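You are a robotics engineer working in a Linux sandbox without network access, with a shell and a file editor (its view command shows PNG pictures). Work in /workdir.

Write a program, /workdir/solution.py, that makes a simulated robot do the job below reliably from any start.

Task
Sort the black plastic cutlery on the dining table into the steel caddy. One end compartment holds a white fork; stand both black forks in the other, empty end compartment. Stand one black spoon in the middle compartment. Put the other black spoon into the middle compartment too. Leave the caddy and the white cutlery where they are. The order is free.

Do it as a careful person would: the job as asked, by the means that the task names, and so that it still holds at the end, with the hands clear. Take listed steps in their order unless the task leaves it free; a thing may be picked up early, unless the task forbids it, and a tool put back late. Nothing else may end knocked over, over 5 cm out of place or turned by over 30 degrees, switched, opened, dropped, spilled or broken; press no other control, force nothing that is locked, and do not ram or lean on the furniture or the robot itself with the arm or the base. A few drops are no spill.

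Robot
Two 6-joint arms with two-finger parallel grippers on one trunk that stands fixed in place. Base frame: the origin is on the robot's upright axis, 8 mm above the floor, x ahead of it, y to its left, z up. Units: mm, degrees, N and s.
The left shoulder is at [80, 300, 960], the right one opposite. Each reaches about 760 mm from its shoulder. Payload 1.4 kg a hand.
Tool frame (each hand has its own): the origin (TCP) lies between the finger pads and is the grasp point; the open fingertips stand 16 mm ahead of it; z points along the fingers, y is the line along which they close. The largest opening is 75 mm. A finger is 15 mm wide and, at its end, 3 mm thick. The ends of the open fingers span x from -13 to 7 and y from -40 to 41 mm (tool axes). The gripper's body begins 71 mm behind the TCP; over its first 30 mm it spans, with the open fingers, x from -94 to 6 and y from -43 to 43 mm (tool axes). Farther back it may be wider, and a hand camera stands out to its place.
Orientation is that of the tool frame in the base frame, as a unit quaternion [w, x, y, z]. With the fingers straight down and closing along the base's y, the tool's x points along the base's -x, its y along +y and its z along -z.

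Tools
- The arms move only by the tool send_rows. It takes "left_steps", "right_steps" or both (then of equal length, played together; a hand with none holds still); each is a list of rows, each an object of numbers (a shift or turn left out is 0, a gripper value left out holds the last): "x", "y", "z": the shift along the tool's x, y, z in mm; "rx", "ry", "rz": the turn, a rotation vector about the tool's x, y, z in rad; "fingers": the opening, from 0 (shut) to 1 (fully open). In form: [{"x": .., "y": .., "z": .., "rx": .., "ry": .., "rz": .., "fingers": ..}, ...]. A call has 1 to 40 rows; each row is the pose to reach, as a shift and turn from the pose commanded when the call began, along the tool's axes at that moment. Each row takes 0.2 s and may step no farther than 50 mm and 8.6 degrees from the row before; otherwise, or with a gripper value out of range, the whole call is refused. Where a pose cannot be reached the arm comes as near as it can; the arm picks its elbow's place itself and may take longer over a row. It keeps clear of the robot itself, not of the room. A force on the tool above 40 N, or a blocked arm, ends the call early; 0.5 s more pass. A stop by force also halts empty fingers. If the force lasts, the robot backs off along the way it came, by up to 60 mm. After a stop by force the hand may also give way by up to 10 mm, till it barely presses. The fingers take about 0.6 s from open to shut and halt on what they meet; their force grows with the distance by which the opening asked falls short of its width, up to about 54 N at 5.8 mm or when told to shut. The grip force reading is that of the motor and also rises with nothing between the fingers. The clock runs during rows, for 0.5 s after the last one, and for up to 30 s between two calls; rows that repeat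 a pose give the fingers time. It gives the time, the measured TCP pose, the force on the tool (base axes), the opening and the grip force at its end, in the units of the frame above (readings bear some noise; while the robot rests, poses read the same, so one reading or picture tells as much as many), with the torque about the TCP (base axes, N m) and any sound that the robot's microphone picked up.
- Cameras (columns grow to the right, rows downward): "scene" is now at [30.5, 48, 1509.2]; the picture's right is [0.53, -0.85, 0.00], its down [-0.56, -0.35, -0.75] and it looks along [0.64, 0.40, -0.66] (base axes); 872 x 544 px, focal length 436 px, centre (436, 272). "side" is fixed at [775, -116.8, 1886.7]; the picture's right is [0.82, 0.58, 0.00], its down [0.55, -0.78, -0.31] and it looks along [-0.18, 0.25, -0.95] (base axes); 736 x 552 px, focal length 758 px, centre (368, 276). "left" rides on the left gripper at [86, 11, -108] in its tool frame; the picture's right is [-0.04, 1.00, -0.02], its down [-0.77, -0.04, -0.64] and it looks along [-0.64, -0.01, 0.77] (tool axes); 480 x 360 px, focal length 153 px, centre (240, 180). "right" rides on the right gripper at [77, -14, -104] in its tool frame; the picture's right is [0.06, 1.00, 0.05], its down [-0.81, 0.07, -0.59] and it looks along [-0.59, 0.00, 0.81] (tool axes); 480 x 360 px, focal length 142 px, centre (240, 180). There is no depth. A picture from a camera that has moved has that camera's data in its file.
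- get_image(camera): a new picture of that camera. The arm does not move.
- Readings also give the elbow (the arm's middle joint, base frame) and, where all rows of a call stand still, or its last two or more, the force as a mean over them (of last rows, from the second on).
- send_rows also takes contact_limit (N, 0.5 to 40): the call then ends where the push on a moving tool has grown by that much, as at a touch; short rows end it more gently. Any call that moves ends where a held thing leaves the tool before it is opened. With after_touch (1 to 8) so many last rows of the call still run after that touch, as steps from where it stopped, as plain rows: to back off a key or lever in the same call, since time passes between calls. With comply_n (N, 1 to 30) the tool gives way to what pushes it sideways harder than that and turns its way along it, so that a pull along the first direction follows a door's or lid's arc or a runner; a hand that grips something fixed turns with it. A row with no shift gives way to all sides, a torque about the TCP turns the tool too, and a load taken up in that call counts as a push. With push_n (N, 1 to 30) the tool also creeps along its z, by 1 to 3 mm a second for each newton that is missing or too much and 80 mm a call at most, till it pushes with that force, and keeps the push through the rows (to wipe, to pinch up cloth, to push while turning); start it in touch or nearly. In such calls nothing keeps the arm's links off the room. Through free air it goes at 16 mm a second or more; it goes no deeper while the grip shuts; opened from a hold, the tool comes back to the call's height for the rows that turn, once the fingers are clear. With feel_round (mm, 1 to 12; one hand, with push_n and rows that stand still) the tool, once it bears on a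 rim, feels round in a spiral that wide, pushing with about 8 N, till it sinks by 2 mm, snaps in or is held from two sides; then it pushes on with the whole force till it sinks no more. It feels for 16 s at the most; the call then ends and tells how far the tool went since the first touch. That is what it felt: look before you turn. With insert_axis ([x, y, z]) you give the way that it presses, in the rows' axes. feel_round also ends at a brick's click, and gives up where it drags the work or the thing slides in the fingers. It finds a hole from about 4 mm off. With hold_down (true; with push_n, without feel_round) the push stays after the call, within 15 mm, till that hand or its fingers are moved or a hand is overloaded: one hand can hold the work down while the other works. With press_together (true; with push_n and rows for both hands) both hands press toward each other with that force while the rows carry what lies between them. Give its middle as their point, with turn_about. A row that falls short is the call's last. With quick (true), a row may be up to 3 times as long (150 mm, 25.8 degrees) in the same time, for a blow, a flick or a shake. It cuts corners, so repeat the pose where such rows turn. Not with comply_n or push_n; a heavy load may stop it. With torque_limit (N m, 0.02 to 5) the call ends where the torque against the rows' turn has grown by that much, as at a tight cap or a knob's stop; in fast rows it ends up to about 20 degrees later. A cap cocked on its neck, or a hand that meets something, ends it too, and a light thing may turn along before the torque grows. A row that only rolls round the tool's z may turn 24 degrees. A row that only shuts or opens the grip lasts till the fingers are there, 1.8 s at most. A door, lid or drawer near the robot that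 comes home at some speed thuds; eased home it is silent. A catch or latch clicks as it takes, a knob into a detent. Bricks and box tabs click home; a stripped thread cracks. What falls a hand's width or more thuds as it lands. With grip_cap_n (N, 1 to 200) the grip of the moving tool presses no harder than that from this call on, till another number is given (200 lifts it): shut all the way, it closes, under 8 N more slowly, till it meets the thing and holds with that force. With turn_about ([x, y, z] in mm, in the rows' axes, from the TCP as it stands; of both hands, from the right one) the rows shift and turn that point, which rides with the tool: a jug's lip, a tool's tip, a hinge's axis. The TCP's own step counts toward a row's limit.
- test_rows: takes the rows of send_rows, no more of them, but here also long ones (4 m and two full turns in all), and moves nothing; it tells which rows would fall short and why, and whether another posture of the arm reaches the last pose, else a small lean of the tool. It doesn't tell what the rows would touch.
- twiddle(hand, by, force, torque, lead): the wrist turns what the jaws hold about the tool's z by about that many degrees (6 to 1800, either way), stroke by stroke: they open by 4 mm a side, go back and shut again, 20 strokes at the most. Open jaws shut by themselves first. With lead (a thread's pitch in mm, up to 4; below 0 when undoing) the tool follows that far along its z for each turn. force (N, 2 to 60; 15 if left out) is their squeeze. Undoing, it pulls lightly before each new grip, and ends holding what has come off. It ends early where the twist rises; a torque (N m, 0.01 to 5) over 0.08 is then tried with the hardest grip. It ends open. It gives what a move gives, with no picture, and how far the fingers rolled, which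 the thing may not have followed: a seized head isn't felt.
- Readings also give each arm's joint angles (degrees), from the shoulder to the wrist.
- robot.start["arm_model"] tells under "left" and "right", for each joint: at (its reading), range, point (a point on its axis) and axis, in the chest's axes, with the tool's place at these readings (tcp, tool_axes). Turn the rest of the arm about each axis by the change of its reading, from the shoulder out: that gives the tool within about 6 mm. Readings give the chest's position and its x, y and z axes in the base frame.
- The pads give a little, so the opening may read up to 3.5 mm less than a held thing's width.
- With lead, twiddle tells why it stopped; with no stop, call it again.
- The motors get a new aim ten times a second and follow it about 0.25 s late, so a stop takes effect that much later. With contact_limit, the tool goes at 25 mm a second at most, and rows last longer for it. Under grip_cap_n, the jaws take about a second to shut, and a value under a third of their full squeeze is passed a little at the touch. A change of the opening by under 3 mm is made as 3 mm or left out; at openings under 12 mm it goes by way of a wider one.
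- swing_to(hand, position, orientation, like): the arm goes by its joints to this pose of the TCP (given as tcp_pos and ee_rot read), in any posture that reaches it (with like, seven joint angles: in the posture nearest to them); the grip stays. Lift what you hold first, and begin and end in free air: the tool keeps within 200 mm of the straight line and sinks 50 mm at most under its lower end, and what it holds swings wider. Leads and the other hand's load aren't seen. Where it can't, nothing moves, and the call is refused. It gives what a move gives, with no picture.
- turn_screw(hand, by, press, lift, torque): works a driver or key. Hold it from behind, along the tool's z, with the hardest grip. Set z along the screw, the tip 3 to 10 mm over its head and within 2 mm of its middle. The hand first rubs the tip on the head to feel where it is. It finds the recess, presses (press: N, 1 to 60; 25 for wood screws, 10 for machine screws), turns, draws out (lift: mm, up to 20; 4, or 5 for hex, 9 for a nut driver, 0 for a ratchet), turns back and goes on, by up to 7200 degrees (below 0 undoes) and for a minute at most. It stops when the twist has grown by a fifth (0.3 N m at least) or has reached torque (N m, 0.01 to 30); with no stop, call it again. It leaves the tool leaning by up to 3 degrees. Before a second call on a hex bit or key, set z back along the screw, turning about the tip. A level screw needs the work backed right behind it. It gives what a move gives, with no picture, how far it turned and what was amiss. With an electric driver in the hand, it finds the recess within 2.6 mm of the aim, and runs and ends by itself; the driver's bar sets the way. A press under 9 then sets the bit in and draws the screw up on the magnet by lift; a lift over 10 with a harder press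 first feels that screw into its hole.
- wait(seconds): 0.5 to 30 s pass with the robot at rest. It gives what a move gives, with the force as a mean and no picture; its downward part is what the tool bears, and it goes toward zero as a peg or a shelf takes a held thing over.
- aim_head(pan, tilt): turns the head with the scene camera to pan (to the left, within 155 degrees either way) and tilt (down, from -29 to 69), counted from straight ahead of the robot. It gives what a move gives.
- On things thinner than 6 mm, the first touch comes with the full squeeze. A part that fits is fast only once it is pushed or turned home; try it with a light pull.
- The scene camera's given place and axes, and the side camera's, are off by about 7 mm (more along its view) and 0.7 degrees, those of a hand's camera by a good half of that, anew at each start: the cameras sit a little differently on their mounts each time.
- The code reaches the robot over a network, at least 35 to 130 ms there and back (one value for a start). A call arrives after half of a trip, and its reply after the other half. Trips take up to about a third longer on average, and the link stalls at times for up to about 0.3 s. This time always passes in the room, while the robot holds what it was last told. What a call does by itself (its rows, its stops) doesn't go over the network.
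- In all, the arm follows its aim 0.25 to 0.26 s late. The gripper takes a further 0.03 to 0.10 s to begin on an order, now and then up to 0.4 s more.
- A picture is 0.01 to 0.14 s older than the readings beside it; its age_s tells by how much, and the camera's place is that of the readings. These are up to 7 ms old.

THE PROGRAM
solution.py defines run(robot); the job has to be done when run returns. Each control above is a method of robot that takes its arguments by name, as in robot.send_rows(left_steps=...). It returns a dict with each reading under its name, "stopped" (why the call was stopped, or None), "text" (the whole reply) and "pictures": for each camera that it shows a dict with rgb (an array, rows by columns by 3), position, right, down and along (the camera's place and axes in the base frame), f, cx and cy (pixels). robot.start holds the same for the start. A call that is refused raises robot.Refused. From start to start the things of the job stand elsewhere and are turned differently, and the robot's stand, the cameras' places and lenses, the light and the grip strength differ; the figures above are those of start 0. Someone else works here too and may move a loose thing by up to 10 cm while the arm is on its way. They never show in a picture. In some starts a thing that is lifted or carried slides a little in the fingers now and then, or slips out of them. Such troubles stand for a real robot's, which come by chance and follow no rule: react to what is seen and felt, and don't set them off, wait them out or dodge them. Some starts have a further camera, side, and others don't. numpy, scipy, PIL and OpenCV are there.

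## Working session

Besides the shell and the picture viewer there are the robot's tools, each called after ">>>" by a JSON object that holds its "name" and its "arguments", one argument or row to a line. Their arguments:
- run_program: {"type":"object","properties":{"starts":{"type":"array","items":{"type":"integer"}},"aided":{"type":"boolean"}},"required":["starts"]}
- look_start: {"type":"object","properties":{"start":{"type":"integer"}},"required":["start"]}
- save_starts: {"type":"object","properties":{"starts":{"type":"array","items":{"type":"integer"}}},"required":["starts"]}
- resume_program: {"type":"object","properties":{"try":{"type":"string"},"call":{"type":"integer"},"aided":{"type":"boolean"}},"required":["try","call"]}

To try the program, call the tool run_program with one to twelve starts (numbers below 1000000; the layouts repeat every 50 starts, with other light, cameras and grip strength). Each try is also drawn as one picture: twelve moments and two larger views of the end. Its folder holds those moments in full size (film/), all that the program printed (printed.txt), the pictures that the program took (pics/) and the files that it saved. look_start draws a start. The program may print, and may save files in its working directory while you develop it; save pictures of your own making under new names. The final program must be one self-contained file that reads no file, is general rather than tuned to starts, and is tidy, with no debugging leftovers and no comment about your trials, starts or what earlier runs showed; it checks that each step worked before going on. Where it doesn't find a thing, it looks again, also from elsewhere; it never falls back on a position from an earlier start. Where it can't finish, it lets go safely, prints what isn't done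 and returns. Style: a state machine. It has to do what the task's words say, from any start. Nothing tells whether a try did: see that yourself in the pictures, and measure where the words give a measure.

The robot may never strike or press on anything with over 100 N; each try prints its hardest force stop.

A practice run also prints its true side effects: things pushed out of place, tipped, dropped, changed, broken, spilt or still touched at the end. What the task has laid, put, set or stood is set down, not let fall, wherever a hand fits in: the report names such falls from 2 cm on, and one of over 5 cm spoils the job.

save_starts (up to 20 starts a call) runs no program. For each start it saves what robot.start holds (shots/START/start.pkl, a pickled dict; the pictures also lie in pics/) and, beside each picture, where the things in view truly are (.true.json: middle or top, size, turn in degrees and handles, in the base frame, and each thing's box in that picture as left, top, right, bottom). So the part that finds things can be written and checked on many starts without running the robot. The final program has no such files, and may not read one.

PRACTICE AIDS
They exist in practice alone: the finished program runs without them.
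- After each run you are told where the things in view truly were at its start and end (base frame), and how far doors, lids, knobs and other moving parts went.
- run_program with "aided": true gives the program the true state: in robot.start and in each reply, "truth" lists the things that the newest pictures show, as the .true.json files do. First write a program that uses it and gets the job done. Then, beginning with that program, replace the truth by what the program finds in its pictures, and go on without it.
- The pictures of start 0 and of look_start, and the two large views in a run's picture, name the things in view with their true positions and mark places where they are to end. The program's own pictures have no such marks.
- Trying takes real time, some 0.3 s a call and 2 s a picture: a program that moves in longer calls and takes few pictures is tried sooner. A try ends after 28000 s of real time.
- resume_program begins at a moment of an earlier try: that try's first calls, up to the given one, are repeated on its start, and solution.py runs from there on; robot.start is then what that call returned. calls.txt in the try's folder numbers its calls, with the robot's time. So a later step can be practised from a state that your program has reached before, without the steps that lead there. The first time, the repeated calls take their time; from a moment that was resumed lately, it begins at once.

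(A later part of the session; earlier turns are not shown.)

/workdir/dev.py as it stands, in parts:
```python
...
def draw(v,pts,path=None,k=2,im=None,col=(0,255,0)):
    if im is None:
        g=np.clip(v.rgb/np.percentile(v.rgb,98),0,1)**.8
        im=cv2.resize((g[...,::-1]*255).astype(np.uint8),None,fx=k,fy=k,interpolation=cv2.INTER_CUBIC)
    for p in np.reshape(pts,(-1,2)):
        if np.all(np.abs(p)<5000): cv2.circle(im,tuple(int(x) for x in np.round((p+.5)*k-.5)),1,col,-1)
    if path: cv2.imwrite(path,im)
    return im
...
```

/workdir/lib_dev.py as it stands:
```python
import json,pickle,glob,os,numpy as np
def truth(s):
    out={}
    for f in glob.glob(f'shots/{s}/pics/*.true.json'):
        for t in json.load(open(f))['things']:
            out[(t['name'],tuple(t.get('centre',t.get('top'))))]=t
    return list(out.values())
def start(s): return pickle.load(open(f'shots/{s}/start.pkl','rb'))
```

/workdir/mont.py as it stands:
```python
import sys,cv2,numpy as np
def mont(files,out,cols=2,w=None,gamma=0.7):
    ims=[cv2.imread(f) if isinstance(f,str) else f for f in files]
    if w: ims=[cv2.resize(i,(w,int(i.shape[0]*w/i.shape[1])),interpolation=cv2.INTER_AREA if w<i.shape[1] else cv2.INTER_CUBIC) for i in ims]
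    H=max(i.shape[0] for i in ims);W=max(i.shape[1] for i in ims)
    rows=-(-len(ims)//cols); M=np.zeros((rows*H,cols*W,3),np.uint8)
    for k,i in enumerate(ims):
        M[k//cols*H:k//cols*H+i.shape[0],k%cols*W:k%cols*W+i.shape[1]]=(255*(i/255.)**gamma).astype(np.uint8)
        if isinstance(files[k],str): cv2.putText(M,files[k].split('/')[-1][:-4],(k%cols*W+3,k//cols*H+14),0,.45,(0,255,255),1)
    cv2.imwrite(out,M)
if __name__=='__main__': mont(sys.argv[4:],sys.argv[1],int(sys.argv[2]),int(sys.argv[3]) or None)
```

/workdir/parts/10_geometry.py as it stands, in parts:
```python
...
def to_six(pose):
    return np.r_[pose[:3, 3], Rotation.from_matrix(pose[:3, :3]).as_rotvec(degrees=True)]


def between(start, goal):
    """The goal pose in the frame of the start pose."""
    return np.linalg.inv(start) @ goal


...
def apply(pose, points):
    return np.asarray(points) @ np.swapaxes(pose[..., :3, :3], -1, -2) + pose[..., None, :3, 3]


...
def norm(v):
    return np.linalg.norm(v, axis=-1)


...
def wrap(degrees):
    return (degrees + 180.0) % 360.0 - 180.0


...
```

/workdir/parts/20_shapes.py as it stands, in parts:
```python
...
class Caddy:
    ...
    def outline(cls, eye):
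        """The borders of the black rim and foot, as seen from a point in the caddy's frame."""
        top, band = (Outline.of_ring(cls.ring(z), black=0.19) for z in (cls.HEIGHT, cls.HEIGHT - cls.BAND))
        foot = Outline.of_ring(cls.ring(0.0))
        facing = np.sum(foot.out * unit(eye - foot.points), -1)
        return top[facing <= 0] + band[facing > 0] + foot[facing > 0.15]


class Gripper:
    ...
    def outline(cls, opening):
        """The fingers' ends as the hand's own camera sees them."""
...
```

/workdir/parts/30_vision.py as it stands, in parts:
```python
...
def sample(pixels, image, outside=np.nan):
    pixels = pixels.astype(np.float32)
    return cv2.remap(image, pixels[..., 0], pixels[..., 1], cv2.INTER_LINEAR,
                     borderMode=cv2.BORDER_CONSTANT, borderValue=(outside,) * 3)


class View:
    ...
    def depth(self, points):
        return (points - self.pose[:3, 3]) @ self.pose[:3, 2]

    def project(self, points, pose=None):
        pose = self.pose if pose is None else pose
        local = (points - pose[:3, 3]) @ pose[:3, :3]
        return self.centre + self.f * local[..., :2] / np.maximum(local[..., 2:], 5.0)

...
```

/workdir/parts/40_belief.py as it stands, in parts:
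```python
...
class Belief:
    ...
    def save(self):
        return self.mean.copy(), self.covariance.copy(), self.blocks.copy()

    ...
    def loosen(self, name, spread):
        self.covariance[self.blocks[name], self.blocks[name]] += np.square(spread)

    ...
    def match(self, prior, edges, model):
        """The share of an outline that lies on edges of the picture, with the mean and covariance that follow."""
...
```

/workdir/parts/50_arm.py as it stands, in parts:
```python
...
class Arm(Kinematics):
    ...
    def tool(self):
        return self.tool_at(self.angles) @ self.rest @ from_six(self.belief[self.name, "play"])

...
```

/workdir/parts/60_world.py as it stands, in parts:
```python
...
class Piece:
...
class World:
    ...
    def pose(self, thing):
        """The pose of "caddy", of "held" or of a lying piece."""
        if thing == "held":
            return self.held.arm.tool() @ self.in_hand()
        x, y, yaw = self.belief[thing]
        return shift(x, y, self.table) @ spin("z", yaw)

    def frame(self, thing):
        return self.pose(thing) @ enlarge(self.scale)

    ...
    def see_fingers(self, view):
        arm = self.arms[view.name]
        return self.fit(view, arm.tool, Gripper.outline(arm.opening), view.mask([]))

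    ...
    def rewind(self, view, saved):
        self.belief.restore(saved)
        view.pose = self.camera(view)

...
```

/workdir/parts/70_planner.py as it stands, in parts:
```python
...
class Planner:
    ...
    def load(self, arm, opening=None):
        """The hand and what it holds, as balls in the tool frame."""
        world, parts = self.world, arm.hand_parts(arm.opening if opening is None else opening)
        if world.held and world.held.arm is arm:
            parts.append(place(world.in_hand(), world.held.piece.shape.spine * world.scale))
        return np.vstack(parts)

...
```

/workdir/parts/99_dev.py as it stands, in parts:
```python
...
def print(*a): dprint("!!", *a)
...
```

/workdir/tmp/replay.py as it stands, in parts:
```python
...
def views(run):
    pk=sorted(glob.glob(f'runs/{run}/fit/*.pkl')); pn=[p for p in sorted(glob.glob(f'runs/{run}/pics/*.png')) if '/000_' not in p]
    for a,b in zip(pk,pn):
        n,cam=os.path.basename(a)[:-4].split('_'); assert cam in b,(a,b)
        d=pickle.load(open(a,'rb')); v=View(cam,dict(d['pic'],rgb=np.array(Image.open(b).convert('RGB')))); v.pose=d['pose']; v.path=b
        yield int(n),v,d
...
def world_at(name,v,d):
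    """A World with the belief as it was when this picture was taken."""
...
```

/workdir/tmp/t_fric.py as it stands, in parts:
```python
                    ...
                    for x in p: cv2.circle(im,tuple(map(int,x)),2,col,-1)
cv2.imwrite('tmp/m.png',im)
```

```bash
cd /workdir && cat tmp/t_cam.py tmp/replay.py; python3 - <<'E'
import pickle
d=pickle.load(open('runs/035_start33/fit/195_left.pkl','rb'))
print(d.keys(), d['blocks'].keys()); print(d['truth'][:2], len(d['truth']))
E
```

```text
"""true hand-camera poses of all logged views, from the true places of things"""
import sys,os; os.environ['OMP_NUM_THREADS']=os.environ['OPENBLAS_NUM_THREADS']='1'; sys.path[:0]=['.','tmp']
from replay import *
from multiprocessing import Pool
def one(name):
    cache=f'tmp/cam/{name}.pkl'
    if os.path.exists(cache): return
    out=[]; s=int(name.split('start')[1]); z,sc,c,T0=facts(s); held=False; states={}
    sc=np.mean([t['size'][0]/(161 if 'fork' in t['name'] else 153.4) for t in T0 if 'plastic' in t['name']][:4]+[t['size'][0]/180 for t in T0 if 'cutlery caddy' in t['name']]*2)
    z=np.mean([t['centre'][2]-5.9*sc for t in T0 if 'plastic' in t['name'] and t.get('tilt',9)==0][:4]+[t['foot_top_z'][0] for t in T0 if 'plastic fork' in t['name'] and t.get('tilt',9)==0][:2]+[z])
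    for l in open(f'runs/{name}/log.txt'):
        if l.startswith('=='): st=l.split()[1]
        m=re.match(r'\s+(\d+) (left|right) (\w+)',l)
        if m: states[int(m[1])]=st
    for n,v,d in views(name):
        if n not in states or states[n] in('lift',) or not d['truth'] or ('021_start10' in name and n>20) or n>300: continue
        w=world_at(name,v,d); arm=w.arms[v.name]; b=Belief(); base=v.pose.copy(); mount=None
        if states[n] in('calibrate','approach'):
            w.belief.reset((v.name,'mount'),0,[6,6,12,.01,.01,.01]); v.pose=w.camera(v)
            if (w.see_fingers(v) or 0)>.75: mount=w.belief[v.name,'mount'][:3]
        hid0=v.mask(arm.parts()[:-1],5)
        if states[n] in('carry','aim'): hid0+=v.mask([place(arm.tool(),np.array([(-30,0,8,22),(0,0,8,22),(125,0,15,12),(125,0,55,12.)]))])
        b.reset('cam',0,[12,12,12,2,2,2]); b.reset('t',[z,sc],[.4,.002]); v.pose=base; got=[]
        things=[t for t in d['truth'] if 'cutlery caddy' in t['name']]+sorted([t for t in d['truth'] if 'plastic' in t['name'] and t.get('tilt',9)<1 and t['centre'][2]<z+9],key=lambda t:norm(base[:3,3]-t['centre']))
        ct=things[0] if things and 'caddy' in things[0]['name'] else dict(centre=c[:2],yaw=c[2])
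        Cf=shift(*ct['centre'][:2],z)@spin('z',ct['yaw'])@enlarge(sc)
        for k,t in enumerate(things):
            shape=None if 'caddy' in t['name'] else FORK if 'fork' in t['name'] else SPOON
            b.reset(k,[*t['centre'][:2],t['yaw']],[.4,.4,.35])
            F=lambda:shift(*b[k][:2],b['t'][0])@spin('z',b[k][2])@enlarge(b['t'][1])
            o=shape.outline if shape else Caddy.outline(between(F(),v.pose)[:3,3])
            P=apply(F(),o.points); hid=hid0+v.mask([place(Cf,Caddy.part())] if shape else [])
            o=o[(sample(v.project(P)[None],hid,1.0)[0]==0)&(v.depth(P)>25)]
            if len(o.points)<30: continue
            if shape and not any(norm(w.belief[x][:2]-t['centre'][:2])<25 for x in w.belief.blocks if isinstance(x,str) and 'Piece' in x and w.belief.covariance[w.belief.blocks[x][0],w.belief.blocks[x][0]]<900): continue
            if shape and np.nanmedian(sample(v.project(apply(F(),shape.spine[:,:3]))[None],cv2.erode(v.gray,np.ones((9,9)))))>.6*np.percentile(v.gray,70): continue
            r=b.fit(Edges(v,0 if shape else .19),lambda:v.project(apply(F(),o.points),base@from_six(b['cam'])),v.normals(o,F()),.68); v.pose=base@from_six(b['cam'])
            if r: got.append(r)
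        if got: out.append(dict(run=name,n=n,state=states[n],hand=v.name,y=to_six(between(v.given,v.pose)),C=b.covariance[:6,:6],q=arm.angles,mount=mount,got=got,camera=arm.camera))
    pickle.dump(out,open(cache,'wb'))
if __name__=='__main__':
    os.makedirs('tmp/cam',exist_ok=True)
    names=[os.path.basename(p) for g in sys.argv[1:] for p in sorted(glob.glob(f'runs/{g}_*'))]
    Pool(2).map(one,names,1)
"""views(run): (call, View, pkl) for every picture that a run took."""
from dev import *
from PIL import Image
def views(run):
    pk=sorted(glob.glob(f'runs/{run}/fit/*.pkl')); pn=[p for p in sorted(glob.glob(f'runs/{run}/pics/*.png')) if '/000_' not in p]
    for a,b in zip(pk,pn):
        n,cam=os.path.basename(a)[:-4].split('_'); assert cam in b,(a,b)
        d=pickle.load(open(a,'rb')); v=View(cam,dict(d['pic'],rgb=np.array(Image.open(b).convert('RGB')))); v.pose=d['pose']; v.path=b
        yield int(n),v,d
import re
def world_at(name,v,d):
    """A World with the belief as it was when this picture was taken."""
    st=startof(name); w=World(Still(st))
    for a in w.arms.values(): a.read(d['read'])
    w.belief.mean,w.belief.covariance=d['mean'].copy(),d['cov'].copy()
    for k,b in d['blocks'].items():
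        if k in('caddy','held'): w.belief.blocks[k]=b
        elif 'Piece' in k: w.belief.blocks[k]=b
    w.standing={k:[h for h in v_ if np.shape(h)==(2,2)] for k,v_ in d['standing'].items()}
    v.pose=w.camera(v); return w
def startof(name):
    s=int(name.split('start')[1])
    f=f'runs/{name}/start.pkl'
    return pickle.load(open(f,'rb')) if os.path.exists(f) else start(s)
dict_keys(['pic', 'truth', 'mean', 'cov', 'blocks', 'pose', 'standing', 'read']) dict_keys(['table', "('scene', 'mount')", "('left', 'joints')", "('left', 'base')", "('left', 'mount')", "('left', 'play')", "('right', 'joints')", "('right', 'base')", "('right', 'mount')", "('right', 'play')", 'caddy', 'Piece(0)', 'Piece(1)', 'Piece(2)', 'Piece(3)', 'held'])
[{'name': 'plastic fork', 'centre': [679.0, 139.0, 794.0], 'size': [172.0, 26.0, 12.0], 'yaw': 94.0, 'tilt': 0, 'foot_top_z': [788.0, 800.0]}, {'name': 'left caddy compartment', 'top': [689.0, 437.0, 798.0], 'size': [56.0, 84.0], 'yaw': 63.0}] 16
```

```bash
cd /workdir && cat dev.py && cat > tmp/t_app.py <<'E'
"""refit every approach picture of the logged runs: t_app.py TAG [glob...]"""
import sys,os; os.environ['OMP_NUM_THREADS']=os.environ['OPENBLAS_NUM_THREADS']='1'; sys.path[:0]=['.','tmp']
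from replay import *
from multiprocessing import Pool
cv2.setNumThreads(0)
NAMES=dict(fork=FORK,spoon=SPOON,forkv=FACE_DOWN[0],spoonv=FACE_DOWN[1])
def cases(name):
    st=None; C={}
    for l in open(f'runs/{name}/log.txt'):
        if l.startswith('=='): st=l.split()[1]
        m=re.match(r'\s+(\d+) (left|right) ((?:fork|spoon)v?)(\d): \w+ n-?\d+ ([\d.]+)',l)
        if m and st=='approach': C.setdefault(int(m[1]),[]).append((float(m[5]),m[3],int(m[4])))
    return C
def setup(name,v,d,c):
    w=world_at(name,v,d); _,lab,k=max(c); p=w.pieces[k]; w.belief.blocks[p]=w.belief.blocks[f'Piece({k})']
    T=[t for t in d['truth'] or [] if 'plastic' in t['name'] and norm(w.belief[p][:2]-t['centre'][:2])<14 and abs(wrap(w.belief[p][2]-t['yaw']))<8]
    kind=('fork' if 'fork' in T[0]['name'] else 'spoon')+'v'*(T[0]['tilt']>90) if T else lab
    p.shape=NAMES[kind]; w.lying=[p]
    w.see_fingers(v); w.belief.loosen(p,[1,1,.5]); return w,p,bool(T)
def one(name):
    C=cases(name); out={}
    for n,v,d in views(name):
        if n not in C: continue
        w,p,there=setup(name,v,d,C[n]); shape=p.shape; saved=w.belief.save(); R=[]
        for p.shape in (SHAPES[SHAPES.index(shape)^1],shape):
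            w.rewind(v,saved); r=w.see(v,p); R.append((None,0) if r is None else w.belief.last[1:3])
        px=v.project(apply(w.frame(p),shape.outline.points))
        out[name,n]=dict(there=there,share=R[1][0],sur=R[1][1],other=R[0][0],px=px,path=v.path,rel=to_six(between(w.arms[v.name].tool(),w.pose(p)))[:3],ok=r)
    return out
if __name__=='__main__':
    names=[os.path.basename(p) for g in sys.argv[2:] or ['030','033','035'] for p in sorted(glob.glob(f'runs/{g}_*'))]
    R={k:v for o in Pool(2).map(one,names,1) for k,v in o.items()}; pickle.dump(R,open(f'tmp/app_{sys.argv[1]}.pkl','wb'))
    T=[r for r in R.values() if r['there'] and r['share'] is not None]; np.set_printoptions(precision=2)
    print(len(T),'share pct 1,5,20,50',np.percentile([r['share'] for r in T],[1,5,20,50]),'fails',sum(not r['ok'] for r in T),'sur>10',sum(r['sur']>10 for r in T),
          'margin pct 1,5,20',np.percentile([r['share']-(r['other'] or 0) for r in T],[1,5,20]))
    print('035',[round(100*(r['share'] or 0)) for k,r in R.items() if k[0][:3]=='035'])
    print('absent',[(k[0][-2:],k[1],round(100*(r['share'] or 0))) for k,r in R.items() if not r['there']])
E
time python3 tmp/t_app.py base
```

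```text
import sys,time; sys.path[:0]=['.']
from lib_dev import *
from mont import mont
exec(compile(''.join(open(f).read() for f in sorted(glob.glob(os.environ.get('PARTS','parts')+'/[1-8]*.py'))),'ALL','exec'))
np.set_printoptions(precision=1,suppress=True,linewidth=200)
def tcp(r,h):
    p=shift(*r[h+'_tcp_pos']); p[:3,:3]=Rotation.from_quat(r[h+'_ee_rot'],scalar_first=True).as_matrix(); return p
def facts(s):
    T=truth(s); l=[t for t in T if 'left caddy' in t['name']][0]; sc=l['size'][1]/78; z=l['top'][2]-9.5*sc
    ct=np.array(l['top'][:2])+57.5*sc*spin('z',l['yaw'])[:2,0]
    return z,sc,np.r_[ct,l['yaw']],T
def draw(v,pts,path=None,k=2,im=None,col=(0,255,0)):
    if im is None:
        g=np.clip(v.rgb/np.percentile(v.rgb,98),0,1)**.8
        im=cv2.resize((g[...,::-1]*255).astype(np.uint8),None,fx=k,fy=k,interpolation=cv2.INTER_CUBIC)
    for p in np.reshape(pts,(-1,2)):
        if np.all(np.abs(p)<5000): cv2.circle(im,tuple(int(x) for x in np.round((p+.5)*k-.5)),1,col,-1)
    if path: cv2.imwrite(path,im)
    return im
class Still:
    def __init__(s,d): s.start=d
    def get_image(s,camera): return s.start
def nearest(T,p):
    t=min((t for t in T if 'plastic' in t['name']),key=lambda t:np.hypot(t['centre'][0]-p[0],t['centre'][1]-p[1]))
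    return t,np.r_[p[:2]-np.array(t['centre'][:2]),wrap(p[2]-t['yaw'])]
def blacks(s):
    z,sc,c,T=facts(s); C=shift(*c[:2])@spin('z',c[2]); P=[t for t in T if 'plastic' in t['name'] and t['tilt']<30]
    pile=[t for t in T if 'plastic' in t['name'] and t['tilt']>150]; m=np.mean([t['centre'] for t in pile],0)
    return [t for t in P if t['tilt']<2 and norm(np.array(t['centre'])-m)>0],m
def true_world(s):
    d=start(s); z,sc,c,T=facts(s); w=World(Still(d)); v=w.look('scene')
    w.belief.reset('table',[z,sc],[.5,.002]); w.belief.reset('caddy',c,[.5,.5,.5]); w.see(v,'caddy')
    return w,v
594 share pct 1,5,20,50 [0.31 0.64 0.74 0.84] fails 16 sur>10 18 margin pct 1,5,20 [-0.02  0.07  0.16]
035 [84, 87, 89, 83, 86, 75, 88, 87, 86, 70, 69, 66, 68, 34, 71, 36, 81, 62, 33, 73, 60, 15, 82, 46, 8, 76, 45, 37, 81, 66, 31, 83, 72, 81, 65, 23, 50, 69, 69, 60, 28, 71, 42, 29, 73, 43, 62, 75, 40, 20, 75, 53, 40, 69, 34, 79, 34, 68, 74, 69]
absent [('20', 218, 82), ('20', 243, 79), ('25', 11, 0), ('27', 11, 0), ('29', 150, 29), ('t5', 114, 0), ('50', 119, 83), ('50', 121, 3), ('51', 49, 89), ('51', 51, 5), ('53', 45, 92), ('53', 47, 86), ('53', 49, 59), ('63', 11, 0), ('00', 137, 11), ('54', 11, 17), ('58', 13, 0), ('59', 50, 10)]
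real	2m47.595s
user	4m57.829s
sys	0m6.716s
```

```bash
cd /workdir && cat > tmp/t_show.py <<'E'
"""t_show.py run:n ... prior (blue) and fit (green/red)"""
import sys; sys.path[:0]=['.','tmp']
from t_app import *
IM=[]
want=[a.split(':') for a in sys.argv[1:]]
for name in dict.fromkeys(a[0] for a in want):
    C=cases(name); ns=[int(x) for a in want if a[0]==name for x in a[1].split(',')]
    for n,v,d in views(name):
        if n not in ns: continue
        w,p,_=setup(name,v,d,C[n]); pr=v.project(apply(w.frame(p),p.shape.outline.points)); r=w.see(v,p); L=w.belief.last; px=L[5]; ok=(L[4]>.1)&(abs(L[3])<1)
        im=draw(v,pr,k=4,col=(255,100,0)); draw(v,px[ok],k=4,im=im); draw(v,px[~ok],k=4,im=im,col=(0,0,255))
        c=int(np.clip(pr[:,0].mean(),40,440)*4); im=im[:920,c-150:c+150].copy(); cv2.putText(im,f'{n} {L[1]:.2f} {L[2]:.0f}',(3,20),0,.6,(0,255,255),2); IM.append(im)
cv2.imwrite('tmp/m.png',np.hstack(IM))
E
python3 tmp/t_show.py 035_start33:167,175,193,307,318
```

```text
(no output)
```

View /workdir/tmp/m.png

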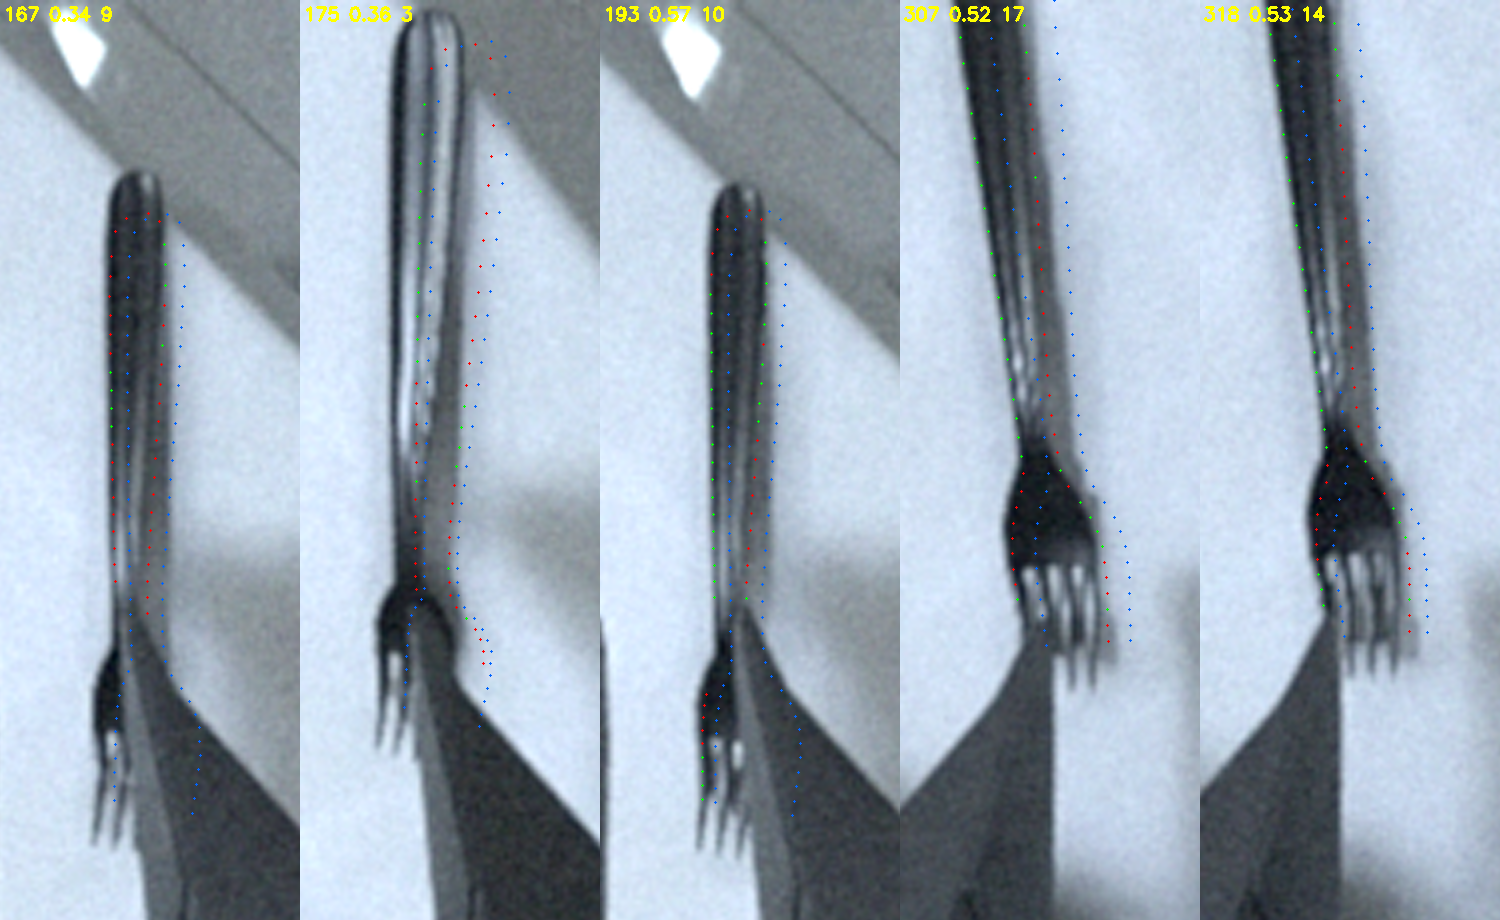

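```bash
cd /workdir && python3 - <<'E'
import sys; sys.path[:0]=['.','tmp']
from t_app import *
name='035_start33'; C=cases(name)
for n,v,d in views(name):
    if v.name=='left' and (n<30 or 120<n<200 or 300<n<322):
        w=world_at(name,v,d); a=w.arms['left']
        print(n,to_six(between(a.reading@a.camera,v.given)),d['pic'].get('age_s'),'q',a.angles,'J',w.belief['left','joints'],'B',w.belief['left','base'],'rest',to_six(a.rest))
E
sed -n '/== approach t=3[0-9][0-9]/,$p' runs/035_start33/log.txt | grep -E '^ +(19[0-5]|30[3-9]|310) ' | cut -c1-170
```

```text
5 [ 0.6 -0.2  0.   0.   0.   0. ] 0.028 q [ 21.1  35.1  58.8  47.7 -16.  -19.3] J [0. 0. 0. 0. 0. 0.] B [ 0.   0.   0.   0.  -0.7  0. ] rest [ 0.1  0.1 -0.   0.1 -0.  -0. ]
7 [-0.1 -0.2 -0.5 -0.1  0.1 -0.1] 0.021 q [13.3 20.5 90.4 18.2 18.7 17. ] J [ 0.2  0.2  0.2  3.9 -0.  -0.3] B [-1.   1.2 -0.3 -0.1 -0.6  0.1] rest [ 0.3  0.4  0.  -0.   0.1  0.1]
9 [ 0.2  0.3  0.   0.2  0.  -0.1] 0.018 q [ 9.7 29.3 81.5 63.  -4.9 24.5] J [ 0.3  0.1  0.1  3.9 -0.3 -0.2] B [-0.7  1.  -0.4 -0.2 -0.7  0.2] rest [-0.2 -0.1  0.2  0.1 -0.1  0.1]
11 [ 0.2  0.2  0.  -0.1 -0.  -0. ] 0.033 q [ 9.8 43.2 75.6 65.7 -4.6 24.5] J [ 0.3  0.2  0.1  4.  -0.3 -0.1] B [-0.7  1.  -0.3 -0.2 -0.7  0.2] rest [ 0.4 -0.   0.2 -0.   0.1 -0. ]
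14 [-0.1 -0.1 -0.1  0.  -0.   0. ] 0.034 q [10.  46.5 78.3 60.6 -4.1 24.5] J [ 0.3  0.   0.1  4.2 -0.4 -0.2] B [-0.7  1.1 -0.3 -0.3 -0.7  0.2] rest [0.3 0.1 0.3 0.  0.  0. ]
26 [ 0.1  0.2  0.   0.1 -0.  -0. ] 0.022 q [10.1 41.4 74.7 68.6 -4.  24.5] J [ 0.3  0.1  0.2  4.1 -0.5 -0.2] B [-0.7  1.1 -0.3 -0.3 -0.7  0.2] rest [-0.1 -0.3  0.3  0.  -0.1  0.1]
28 [ 0.2  0.4 -0.5  0.  -0.1  0.1] 0.033 q [ 20.5  35.1  59.8  43.9 -15.1 -18.3] J [ 0.3  0.1  0.2  4.2 -0.5 -0.2] B [-0.7  1.  -0.2 -0.3 -0.7  0.2] rest [ 0.6 -0.2  0.7  0.   0.1 -0. ]
125 [-0.5  0.6  0.1 -0.1  0.2 -0.1] 0.026 q [ 24.4  33.   80.8  59.8  19.9 -93.6] J [ 0.2  0.   0.3  4.5 -0.5 -0.2] B [-0.7  1.6 -0.1 -0.1 -0.9  0.2] rest [-0.2  0.2  0.   0.   0.1  0. ]
127 [ 0.6 -1.4 -0.2  0.  -0.   0.2] 0.017 q [ 24.7  36.9  89.2  46.9  20.  -94.1] J [ 0.2  0.1  0.3  4.5 -0.5 -0.2] B [-0.7  1.7 -0.1 -0.1 -0.9  0.2] rest [-0.1  0.5  0.6 -0.1 -0.   0. ]
129 [ 0.4 -0.3  0.  -0.   0.2  0.1] 0.029 q [ 24.4  40.6  91.8  41.6  20.2 -95.3] J [ 0.2  0.1  0.4  4.4 -0.5 -0.2] B [-0.7  1.7 -0.1 -0.2 -0.9  0.2] rest [-0.1  0.1  0.5 -0.   0.1  0.1]
141 [ 0.3 -0.  -0.1  0.   0.   0.2] 0.017 q [ 24.4  34.7  89.3  49.1  21.7 -95.2] J [ 0.2  0.1  0.4  4.4 -0.4 -0.2] B [-0.7  1.7 -0.1 -0.1 -0.9  0.2] rest [ 0.3 -0.1  0.5  0.   0.1 -0.1]
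143 [ 0.3  0.1  0.1  0.1 -0.  -0. ] 0.027 q [ 20.8  34.1  59.7  43.5 -15.2 -19.1] J [ 0.2  0.1  0.4  4.4 -0.4 -0.2] B [-0.7  1.7 -0.1 -0.1 -0.9  0.2] rest [ 0.2  0.2  0.3 -0.  -0.   0. ]
146 [-0.  -0.1 -0.2 -0.   0.  -0.1] 0.047 q [24.7 36.4 49.6 29.9 45.1 25.6] J [ 0.2  0.1  0.4  4.4 -0.4 -0.2] B [-0.7  1.6  0.  -0.2 -0.9  0.2] rest [ 0.1  0.   0.4 -0.1 -0.   0.1]
159 [ 0.1 -0.2  0.1 -0.1  0.1  0. ] 0.042 q [27.  27.5 88.4  0.8 47.1 27.6] J [ 0.2  0.1  0.4  4.4 -0.4 -0.2] B [-0.6  1.6 -0.  -0.1 -0.9  0.2] rest [ 0.7 -0.1 -0.   0.1  0.1 -0. ]
165 [ 0.4  0.  -0.   0.1  0.1  0.1] 0.039 q [  -5.6   54.1   52.1   36.    18.6 -100.1] J [ 0.2  0.1  0.4  4.4 -0.4 -0.2] B [-0.6  1.6  0.  -0.1 -0.9  0.2] rest [-0.1 -0.3 -0.2  0.1 -0.1  0. ]
167 [ 0.   0.1 -0.   0.1  0.1  0. ] 0.028 q [  -6.2   65.1   42.2   41.1   17.8 -100.1] J [ 0.2  0.1  0.4  4.4 -0.4 -0.3] B [-0.6  1.7 -0.1 -0.1 -1.   0.2] rest [-0.2  0.7  0.3 -0.1 -0.   0. ]
173 [ 0.4 -0.6 -0.6  0.2  0.1  0.2] 0.039 q [ -12.5   47.4   61.5   29.6   -6.4 -105.1] J [ 0.2  0.1  0.4  4.4 -0.4 -0.3] B [-0.5  1.8 -0.1 -0.1 -1.   0.2] rest [ 0.4  0.6 -0.1  0.   0.  -0. ]
175 [ 0.4 -0.8 -0.7  0.1 -0.1  0. ] 0.04 q [ -12.8   61.6   44.4   44.    -6.6 -105.3] J [ 0.2  0.1  0.4  4.4 -0.4 -0.2] B [-0.5  1.7 -0.1 -0.  -1.   0.2] rest [-0.  -0.1  0.  -0.   0.  -0. ]
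181 [ 0.  -0.3  0.1 -0.1  0.  -0.1] 0.023 q [-9.6 51.4 53.4 31.7 30.9 74.1] J [ 0.2  0.1  0.4  4.4 -0.4 -0.2] B [-0.4  1.7 -0.1 -0.  -1.   0.2] rest [-0.8  0.1 -0.3 -0.   0.   0.1]
183 [ 0.5 -0.1 -0.  -0.1 -0.1 -0. ] 0.048 q [-9.8 60.6 47.6 35.2 31.  74.4] J [ 0.2  0.2  0.5  4.5 -0.4 -0.3] B [-0.4  1.7 -0.2  0.1 -1.   0.2] rest [ 0.1  0.1  0.4 -0.1  0.  -0. ]
185 [ 0.9  0.4 -0.1 -0.1 -0.   0.1] 0.043 q [-10.2  76.4  21.3  51.2  30.6  74.9] J [ 0.2  0.4  0.5  4.3 -0.4 -0.4] B [-0.4  1.7 -0.2  0.1 -1.   0.2] rest [-0.3  0.2 -0.1 -0.1 -0.   0. ]
191 [ 0.6 -0.3 -0.2  0.1 -0.1  0.1] 0.043 q [  -5.8   53.7   53.1   35.1   18.3 -100.3] J [ 0.2  0.4  0.5  4.3 -0.4 -0.3] B [-0.4  1.7 -0.1  0.1 -1.   0.2] rest [ 0.7 -0.1  0.1 -0.1  0.1  0. ]
193 [ 0.2 -0.1  0.1  0.1  0.1  0.1] 0.032 q [  -6.3   63.4   46.1   38.8   17.8 -100.4] J [ 0.2  0.4  0.5  4.3 -0.4 -0.4] B [-0.4  1.7 -0.2  0.1 -1.   0.2] rest [ 0.2  0.2  0.   0.  -0.1 -0. ]
195 [ 0.4 -0.8 -0.4  0.1  0.   0.1] 0.027 q [  -6.6   79.3   19.6   54.6   17.3 -100. ] J [ 0.2  0.5  0.4  4.1 -0.4 -0.3] B [-0.3  1.7 -0.2  0.1 -1.   0.2] rest [-0.4 -0.1 -0.1 -0.  -0.  -0. ]
305 [ 0.3 -0.1  0.4  0.1  0.1  0.1] 0.044 q [ 10.6  39.7  73.   38.4  19.2 -92.4] J [ 0.3  1.3  0.4  3.4 -0.4 -0.4] B [ 0.1  1.7 -0.2  0.2 -1.   0.2] rest [ 0.4 -0.2 -0.3  0.1 -0.1  0.1]
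307 [ 0.2 -0.4  0.5 -0.   0.2  0.1] 0.029 q [ 10.2  58.7  48.8  66.4  15.9 -93.3] J [ 0.3  1.3  0.4  3.4 -0.4 -0.4] B [ 0.1  1.6 -0.1  0.2 -1.   0.2] rest [ 0.3  0.2 -0.2 -0.   0.1  0.1]
310 [ 0.3 -0.2 -0.4 -0.1  0.   0.1] 0.033 q [  9.9  74.7  24.   76.   15.7 -93.4] J [ 0.3  1.5  0.2  3.4 -0.5 -0.4] B [ 0.2  1.6 -0.2  0.2 -1.   0.2] rest [-0.2  0.2  0.3 -0.1  0.2 -0. ]
316 [0.2 0.4 0.  0.1 0.1 0.1] 0.037 q [ 10.6  43.2  64.4  55.5  17.5 -92.1] J [ 0.3  1.5  0.2  3.4 -0.5 -0.3] B [ 0.2  1.7 -0.2  0.2 -1.   0.2] rest [ 0.3 -0.1  0.1  0.  -0.  -0. ]
318 [ 0.1 -0.2 -0.2  0.1  0.1  0.1] 0.025 q [ 10.3  58.2  48.9  66.   15.7 -93.3] J [ 0.3  1.5  0.2  3.4 -0.5 -0.3] B [ 0.2  1.6 -0.2  0.2 -1.   0.2] rest [ 0.1 -0.  -0.3  0.1 -0.   0. ]
321 [-0.3  0.  -0.4  0.  -0.   0. ] 0.026 q [ 10.   74.1  25.7  74.5  15.6 -93.7] J [ 0.3  1.7  0.2  3.3 -0.5 -0.3] B [ 0.2  1.6 -0.2  0.2 -1.   0.2] rest [-0.4  0.5  0.5 -0.1 -0.1 -0.1]
    190 l n24 tool [679.1 150.7 132.5] lag [-0.5  2.7  4.6] 0.9 w 39.6 
      191 left fingers: ok n50 0.90 sur 0 [-5.5 -3.4 -3.2  0.  -0.5 -0. ]
      191 left fork0: ok n60 0.74 sur 1 [683.9 140.6  94.4] z 790.6 s 1.069 ERR [4.9 1.6 3. ] 0.4 0.0
      191 left spoon0: ok n59 0.62 sur 1 [683.8 141.   94.4] z 790.6 s 1.069 ERR [4.8 2.  3.1] 0.4 0.0
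    192 l n3 tool [679.8 147.7  68.6] lag [-0.6  0.8  5.6] 0.8 w 28.0 
      193 left fingers: ok n50 0.78 sur 0 [-5.5 -3.4 -3.2  0.  -0.5 -0. ]
      193 left fork0: ok n53 0.59 sur 10 [687.1 140.1  94.5] z 790.3 s 1.070 ERR [8.1 1.1 2.7] 0.5 0.0
      193 left spoon0: FAIL n54 0.32 sur 7 [683.9 140.6  94.4] z 790.6 s 1.069 ERR [4.9 1.6 3. ] 0.4 0.0
    194 l n3 tool [684.6 145.7  35.2] lag [2.7 0.9 5.4] 0.7 w 28.0 off [ 0.6 -0.4 -1. ] 0.4 
      195 left fingers: ok n50 0.60 sur 0 [-5.5 -3.4 -3.2  0.  -0.5 -0. ]
      195 left fork0: FAIL n63 0.15 sur 4 [687.1 140.1  94.5] z 790.3 s 1.070 ERR [8.1 1.1 2.7] 0.5 0.0
      303 scene caddy: ok n76 0.88 sur 0 [719.7 497.3  63.4] z 790.1 s 1.072
      303 scene fork0: ok n74 0.86 sur 0 [628.2 259.4 103.7] z 790.1 s 1.072 ERR [3.2 3.4 2.5] 0.7 0.0
      303 scene spoon0: ok n78 0.75 sur 0 [627.2 258.3 105.5] z 790.1 s 1.072 ERR [2.2 2.3 2.6] 2.5 0.0
      303 scene forkv0: ok n74 0.57 sur 1 [625.4 256.3 107.5] z 790.1 s 1.072 ERR [0.4 0.3 2.5] 4.5 0.0
      303 scene spoonv0: ok n78 0.64 sur 2 [630.5 259.5  98. ] z 790.1 s 1.072 ERR [5.5 3.5 2.5] -5.0 0.0
      303 scene fork1: ok n74 0.52 sur 0 [766.  -82.9  -2.2] z 790.1 s 1.072 ERR [ 141.  -338.9    2.5] -105.2 0.0
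      303 scene spoon1: ok n78 0.45 sur 0 [758.  -81.7  -1.3] z 790.1 s 1.072 ERR [ 133.  -337.7    2.5] -104.3 0.0
      303 scene forkv1: ok n74 0.54 sur 0 [760.6 -82.4  -1.5] z 790.1 s 1.072 ERR [ 135.6 -338.4    2.6] -104.5 0.0
      303 scene spoonv1: ok n78 0.52 sur 0 [762.6 -82.1  -1.6] z 790.1 s 1.072 ERR [ 137.6 -338.1    2.5] -104.6 0.0
      303 scene fork1: FAIL n74 0.38 sur 3 [479.1  14.2 178. ] z 790.1 s 1.072 ERR [-145.9 -241.8    2.5] 75.0 0.0
      303 scene spoon1: ok n78 0.49 sur 0 [480.9  12.8 177.1] z 790.1 s 1.072 ERR [-144.1 -243.2    2.5] 74.1 0.0
      303 scene forkv1: FAIL n74 0.38 sur 3 [479.1  14.2 178. ] z 790.1 s 1.072 ERR [-145.9 -241.8    2.5] 75.0 0.0
      303 scene spoonv1: ok n78 0.48 sur 1 [486.8  12.5 177.1] z 790.1 s 1.072 ERR [-138.2 -243.5    2.5] 74.1 0.0
    304 l n22 tool [616.3 308.2 136. ] lag [ 0.6 -1.9  9.6] 1.8 w 56.8 
      305 left fingers: ok n50 0.92 sur 0 [-5.2 -3.5 -3.   0.  -0.6 -0. ]
      305 left fork0: ok n74 0.75 sur 2 [626.8 261.1 104.3] z 790.1 s 1.072 ERR [1.8 5.1 2.6] 1.3 0.0
      305 left spoon0: ok n74 0.58 sur 1 [627.6 258.5 104. ] z 790.0 s 1.072 ERR [2.6 2.5 2.5] 1.0 0.0
    306 l n23 tool [592.9 308.4  66.1] lag [ 1.5 -2.5  4.7] 0.6 w 44.8 
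      307 left fingers: ok n50 0.91 sur 0 [-5.2 -3.4 -3.   0.  -0.6 -0. ]
      307 left fork0: ok n62 0.44 sur 16 [630.7 261.9 104.1] z 789.8 s 1.072 ERR [5.7 5.9 2.3] 1.1 0.0
      307 left spoon0: FAIL n65 0.26 sur 13 [626.8 261.1 104.3] z 790.2 s 1.072 ERR [1.8 5.1 2.6] 1.3 0.0
    308 l n3 tool [616.5 306.4  35.9] lag [-0.3 -4.7  6.7] 0.6 w 44.8 off [-1.6 -6.1  1.1] 0.4 
    309 l n2 tool [615.7 310.9  34.6] lag [ 0.2 -5.   6.7] 0.4 w 44.8 off [-2.3 -1.6 -1.3] 0.5 
      310 left fingers: ok n50 0.77 sur 0 [-5.2 -3.4 -3.   0.  -0.6 -0. ]
      310 left fork0: FAIL n60 0.20 sur 2 [630.7 261.9 104.1] z 789.8 s 1.072 ERR [5.7 5.9 2.3] 1.1 0.0
```

```bash
cd /workdir && awk '/^== (grasp|lay_down)/{p=1} /^== (lift|retire)/{p=0} p' runs/035_start33/log.txt | sed -E -e 's/  +/ /g' -e 's/\[ /[/g' | cut -c1-110 | sed -n '1,12p;24,75p'; cat tmp/t_model6.py | head -60
```

```text
== grasp t=33.0
 15 l n2 tool [434.6 395.5 29.6] lag [3.5 0.5 5.7] 0.7 w 53.0 off [0.4 -0.4 0.6] 0.1 
 16 l n2 tool [434. 395.8 24.5] lag [3.1 0.4 4.5] 0.7 w 53.0 off [-0.2 -0. -1. ] 0.1 
 17 l n2 tool [433.9 395.5 21.8] lag [2.6 0.8 4.8] 0.6 w 53.0 off [-0.3 -0.3 -0.1] 0.1 
 18 l n2 tool [433.4 394.8 18.8] lag [2.1 -0.5 5.4] 0.6 w 53.0 off [-0.8 -1. 0.4] 0.2 
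 19 l n2 tool [435.1 396.1 17.2] lag [0.1 -0.6 5.7] 0.5 w 53.0 off [0.9 0.3 2.3] 0.5 
 20 l n2 tool [435.5 395.6 16.9] lag [0.7 -0.3 9.9] 0.8 w 53.0 off [1.3 -0.2 5.4] 0.5 
 21 l n2 tool [435.6 396.4 16.4] lag [3.4 0.3 16.1] 1.3 w 52.8 off [1.4 0.6 8.4] 0.5 
 22 l n2 tool [435.5 395.9 16.5] lag [3.3 -0.3 15.9] 1.1 w 35.6 tip [-242.8 338. 2.3] 
 23 l n2 tool [436. 396.2 16.4] lag [3.8 0. 15.8] 1.3 w 34.8 tip [-242.6 337.7 1.9] 
== grasp t=99.2
 55 l n2 tool [396.5 589.3 33. ] lag [0.6 3.6 5.4] 0.9 w 54.8 off [-0.3 -0.1 -0.8] 0.3 
 99 l n2 tool [559.9 250.9 24.1] lag [1.7 -0.5 8. ] 0.7 w 28.0 off [0.6 1.2 -0.8] 0.3 
 100 l n2 tool [560.7 249.1 22.1] lag [-0.8 0.7 -4.2] 0.7 w 28.0 off [1.4 -0.6 0.6] 0.2 
 101 l n2 tool [560.8 250.1 17.7] lag [3.3 -0.6 8.4] 1.1 w 28.0 off [1.5 0.4 -0.3] 0.4 
 102 l n2 tool [560.6 249.9 17.1] lag [4.1 0.6 11.6] 1.3 w 28.0 off [1.3 0.2 2.6] 0.4 
 103 l n2 tool [560.8 250.6 17. ] lag [4.4 1.2 15.7] 1.4 w 28.0 off [1.5 0.9 6. ] 0.4 
 104 l n2 tool [560.8 248.6 16.3] lag [4.5 0.1 20.8] 1.4 w 28.0 off [1.5 -1.1 8.8] 0.2 
 105 l n2 tool [561.5 248.4 16.8] lag [5.2 -0. 21. ] 1.7 w 8.4 tip [-240.8 -52.5 3.8] 
 106 l n2 tool [561.5 248.5 16.8] lag [5.2 0.1 21. ] 1.7 w 8.0 tip [-240.7 -52.5 3.8] 
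== lay_down t=177.6
 110 l n10 tool [523. 345.2 61. ] lag [-2. -0.6 -6. ] 1.0 w 8.0 tip [-272.8 27. 46. ] 
 111 l n3 tool [526.6 345.6 33. ] lag [2.1 0.5 5.7] 0.6 w 8.0 tip [-271.1 24. 18.9] off [1.4 0.2 -2. ] 0.5 
 112 l n2 tool [523.9 344.9 27.3] lag [-2.3 -0.4 -6.9] 1.1 w 8.0 tip [-273.1 26.1 13.2] off [-1.2 -0.5 -2.1] 0
 113 l n2 tool [523.8 344.8 22.4] lag [0.1 -0.8 2.2] 0.2 w 8.0 tip [-273.1 26.1 8.4] off [-1.4 -0.6 -2.5] 0.3 
 114 l n2 tool [525. 344.9 22. ] lag [0.5 -1.2 6.2] 0.4 w 8.0 tip [-272.5 25. 8.3] off [-0.2 -0.5 2.1] 0.1 
 115 l n2 tool [525.4 345.2 17.6] lag [-0.3 -1.1 5.6] 0.3 w 8.0 tip [-272. 24.8 3.8] off [0.2 -0.2 1.2] 0.1 
 116 l n2 tool [527.9 345.1 17.1] lag [3.6 -0.7 10.3] 1.0 w 8.0 tip [-271. 22.5 3.7] off [2.7 -0.3 4.2] 0.5 
 117 l n2 tool [527.5 345.4 16.3] lag [4.6 -0.8 15.1] 1.4 w 8.0 tip [-270.9 22.9 3.1] off [2.3 0. 6.9] 0.6 
 118 l n2 tool [527.8 345. 15.7] lag [5.6 -0.9 20.9] 1.7 w 8.0 tip [-271.1 22.4 2.5] off [2.7 -0.4 9.9] 0.6 
 119 l n2 tool [531.5 347.1 16.2] lag [9.3 1.2 21.6] 2.8 w 19.0 tip [-267.5 20. 3.2] 
== grasp t=214.3
 130 l n2 tool [503.8 386.2 31.1] lag [-0. 1.8 0.8] 0.4 w 44.0 off [0.4 0.9 0.5] 0.1 
 131 l n2 tool [504.4 386.3 28.7] lag [2.5 2.6 8. ] 1.2 w 44.0 off [0.9 1. 1.6] 0.5 
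 132 l n2 tool [505.3 386. 24.5] lag [2.9 2.5 7.3] 1.1 w 44.0 off [1.9 0.7 1. ] 0.4 
 133 l n2 tool [502.7 385.1 18.8] lag [2. 1.7 6.2] 0.8 w 44.0 off [-0.7 -0.2 -1.3] 0.2 
 134 l n2 tool [503.1 385.1 18.4] lag [-0.1 0.5 7.1] 0.5 w 44.0 off [-0.3 -0.2 2.2] 0.1 
 135 l n2 tool [503. 385.5 17.7] lag [-0.1 1.3 11. ] 0.7 w 44.0 off [-0.4 0.1 5. ] 0.1 
 136 l n2 tool [503.4 385.6 17.3] lag [-0.2 1.6 16.2] 0.7 w 43.8 off [-0.1 0.3 8.1] 0.6 
 137 l n2 tool [507.9 385.8 17.3] lag [4.2 1.7 16.7] 1.6 w 25.8 tip [-268.6 22.4 7. ] 
 138 l n2 tool [507.9 385.6 17.4] lag [4.2 1.5 16.8] 1.7 w 25.2 tip [-268.8 22.3 7.3] 
== grasp t=550.8
 276 l n2 tool [686.6 141.2 30.8] lag [1. -2.1 11. ] 1.0 w 28.4 off [2.5 -1.8 7.7] 0.9 
 277 l n2 tool [686.2 141.7 23.5] lag [2.7 -3.7 14.9] 1.2 w 28.4 off [2.1 -1.3 3.9] 0.3 
 278 l n2 tool [686.2 142.9 23.8] lag [1.8 -2.1 12.3] 0.7 w 28.4 off [2.1 -0.2 7.7] 0.4 
 279 l n2 tool [685.7 142.3 22.1] lag [4. -1.1 25.2] 1.5 w 28.4 off [1.6 -0.7 9.5] 0.4 
 280 l n2 tool [684.8 142.1 21.1] lag [3.3 -3.1 31.7] 2.0 w 28.4 off [0.7 -0.9 12. ] 0.6 
 281 l n2 tool [688.2 141.9 18.2] lag [6.6 -3.4 28.8] 2.8 w 8.0 tip [-406.6 -180.9 4.7] 
 282 l n2 tool [689.1 141.7 18.1] lag [7.5 -3.6 28.8] 2.9 w 7.8 tip [-406.2 -182. 4.5] 
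== lay_down t=562.5
 286 l n5 tool [610.3 262.1 60. ] lag [1.9 -1.6 -7.3] 0.9 w 7.8 tip [-324.3 -69.2 45. ] 
 287 l n3 tool [612.3 263.6 35.5] lag [4.4 -0.6 9.3] 0.4 w 7.8 tip [-321.8 -70.7 21.1] off [3.1 0.2 -0.2] 0.6 
 288 l n2 tool [609.3 263.8 29.6] lag [-0.2 0.5 -7.8] 1.2 w 7.8 tip [-322.9 -67.9 14.8] off [0.1 0.4 -2.4] 0.4
 289 l n2 tool [608.5 263.2 26.8] lag [2.2 0.9 5.3] 0.3 w 7.8 tip [-323.9 -67.5 12.4] off [-0.7 -0.1 -0.2] 0.2
 290 l n2 tool [609.9 263.9 25.2] lag [2.8 0.1 8.7] 0.7 w 7.8 tip [-322.5 -68.5 10.7] off [0.7 0.5 1.6] 0.3 
 291 l n2 tool [611.2 263.2 21.5] lag [2.8 1.1 7.6] 0.8 w 7.8 tip [-322.6 -70. 7.2] off [1.9 -0.1 1.4] 0.4 
 292 l n2 tool [609.2 263.6 16.8] lag [3.9 0.5 9.1] 1.2 w 7.8 tip [-323.2 -68. 2.7] off [-0.1 0.2 0.2] 0.4 
 293 l n2 tool [609.5 263.8 16.5] lag [0.4 1. 8.4] 1.0 w 7.8 tip [-322.8 -68.4 2.4] off [0.3 0.4 3.4] 0.5 
 294 l n2 tool [614.3 262.4 15.6] lag [4.5 0.1 12.5] 1.6 w 7.8 tip [-321.9 -73.3 1.7] off [5.1 -1. 6. ] 1.0 
 295 l n2 tool [615.9 263. 15.1] lag [11.5 -1.3 22.1] 3.1 w 7.8 tip [-320.4 -74.8 1.7] off [6.6 -0.4 9. ] 1.7 
 296 l n2 tool [616.8 261.6 14.5] lag [16.2 -2. 29.8] 4.5 w 7.8 tip [-321.5 -76. 0.9] off [7.5 -1.8 11.9] 1.8 
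 299 l n2 tool [620.9 263.1 19.3] lag [0.1 1.3 0.5] 0.1 w 18.8 tip [-318. -79.5 6.5] {'left hand out of reach,
== grasp t=708.8
 348 l n2 tool [624. 265.6 28.4] lag [-2.8 2.2 -9. ] 1.1 w 27.6 off [-1.1 1.4 -2.8] 0.4 
from t_model3 import *
for G in groups:
    o,F=G['o'],G['F']; st=startof(o[0]['run']); K=Kinematics(st['arm_model'][o[0]['hand']],np.array(st['chest position'])); q0=K.joints(st[o[0]['hand']+'_joint angles'])
    U=lambda q:(K.forward(q)@np.array((-24,0,-86,1.)))[2]/100
    lev=lambda q:np.array([-(U(q+1e-3*u)-U(q))/np.radians(1e-3) for u in np.eye(6)])
    F['rel']=np.vstack([x['J']*(lev(x['q'])-lev(q0)) for x in o])[:,1:5]
    F['abs']=F['c80'][:,1:5]; F['absc']=F['abs']-F['baset']@(G['J0'][:3]*lev(q0))[:,1:5]
    F['wr']=F['absc'][:,2:].sum(1,keepdims=True); F['by']=F['baser'][:,1:2]; F['sh']=F['absc'][:,:1]; F['el']=F['absc'][:,1:2]
    T0=K.forward(q0)[:3,3]-K.root
    F['bhome']=F['baser']-F['baset']@np.radians(np.array([np.cross(u,T0) for u in np.eye(3)]).T); F['jahome']=(F['joint']-F['baset']@G['J0'][:3])[:,:3]
    for k in('bhome','jahome','absc'): G['K'][k]=F[k]@F[k].T
    II=np.kron(np.eye(len(o)),np.ones((6,6)))
    for k in('jarm','jwrist','baset','toolr'): G['K']['w'+k]=G['K'][k]*II

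    def simple(x):
        r=np.radians(x['q']); p=r[1:4].sum(); J=x['J']; return np.c_[J[:,3]*np.sin(p),J[:,4]*np.cos(p)*np.sin(r[4]),J[:,1]*np.sin(r[1]),J[:,2]*np.sin(r[1]+r[2]-.24)]
    F['s']=np.vstack([simple(x) for x in o]); F['s2']=F['s'][:,:2]; F['s3']=F['s'][:,:3]
b=['jhome0','jhome1','jhome2','jahome','baset0','baset1','baset2','baser','mountt','mountr','playt','playr','noise']

r=fit(b,['s3','by']); s=dict(zip(b,np.exp(r.x))); np.set_printoptions(precision=1)
for G in groups:
    W=np.linalg.inv(sum(s[k]**2*G['K'][k] for k in b))
    for i,x in enumerate(G['o']):
        k=slice(6*i,6*i+6); e=np.linalg.solve(W[k,k],G['a'][k]); chi=e@W[k,k]@e
        if chi>20:
            J=x['J']; dq=np.linalg.solve(J.T@W[k,k]@J+np.eye(6),J.T@W[k,k]@e); e2=e-J@dq
            print(G['name'],x['n'],x['state'][:5],round(chi),e,x['q'].round(),np.round(x['got'],1),'dq',dq,round(e2@W[k,k]@e2))
```

```bash
cd /workdir && cat > tmp/t_warp.py <<'E'
import sys; sys.path[:0]=['.','tmp']
from t_app import *
name='035_start33'; IM=[]
x,y=np.meshgrid(np.arange(520,1150,1.5),np.arange(560,-40,-1.5)); P=np.stack([x,y,0*x+792.],-1)
for n,v,d in views(name):
    if n in (163,165,167,191,193,195,173,175):
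        g=sample(v.project(P),v.gray,0.0)*(v.depth(P)>20); g=np.clip(g/np.percentile(g,97),0,1)*255
        if n==163: ref=g; continue
        if n==173 : continue
        im=np.dstack([g,g,ref]).astype(np.uint8); cv2.putText(im,str(n),(3,20),0,.6,(0,255,255),2); IM.append(im)
cv2.imwrite('tmp/m.png',np.vstack([np.hstack(IM[:3]),np.hstack(IM[3:6])]))
E
python3 tmp/t_warp.py
```

```text
(no output)
```

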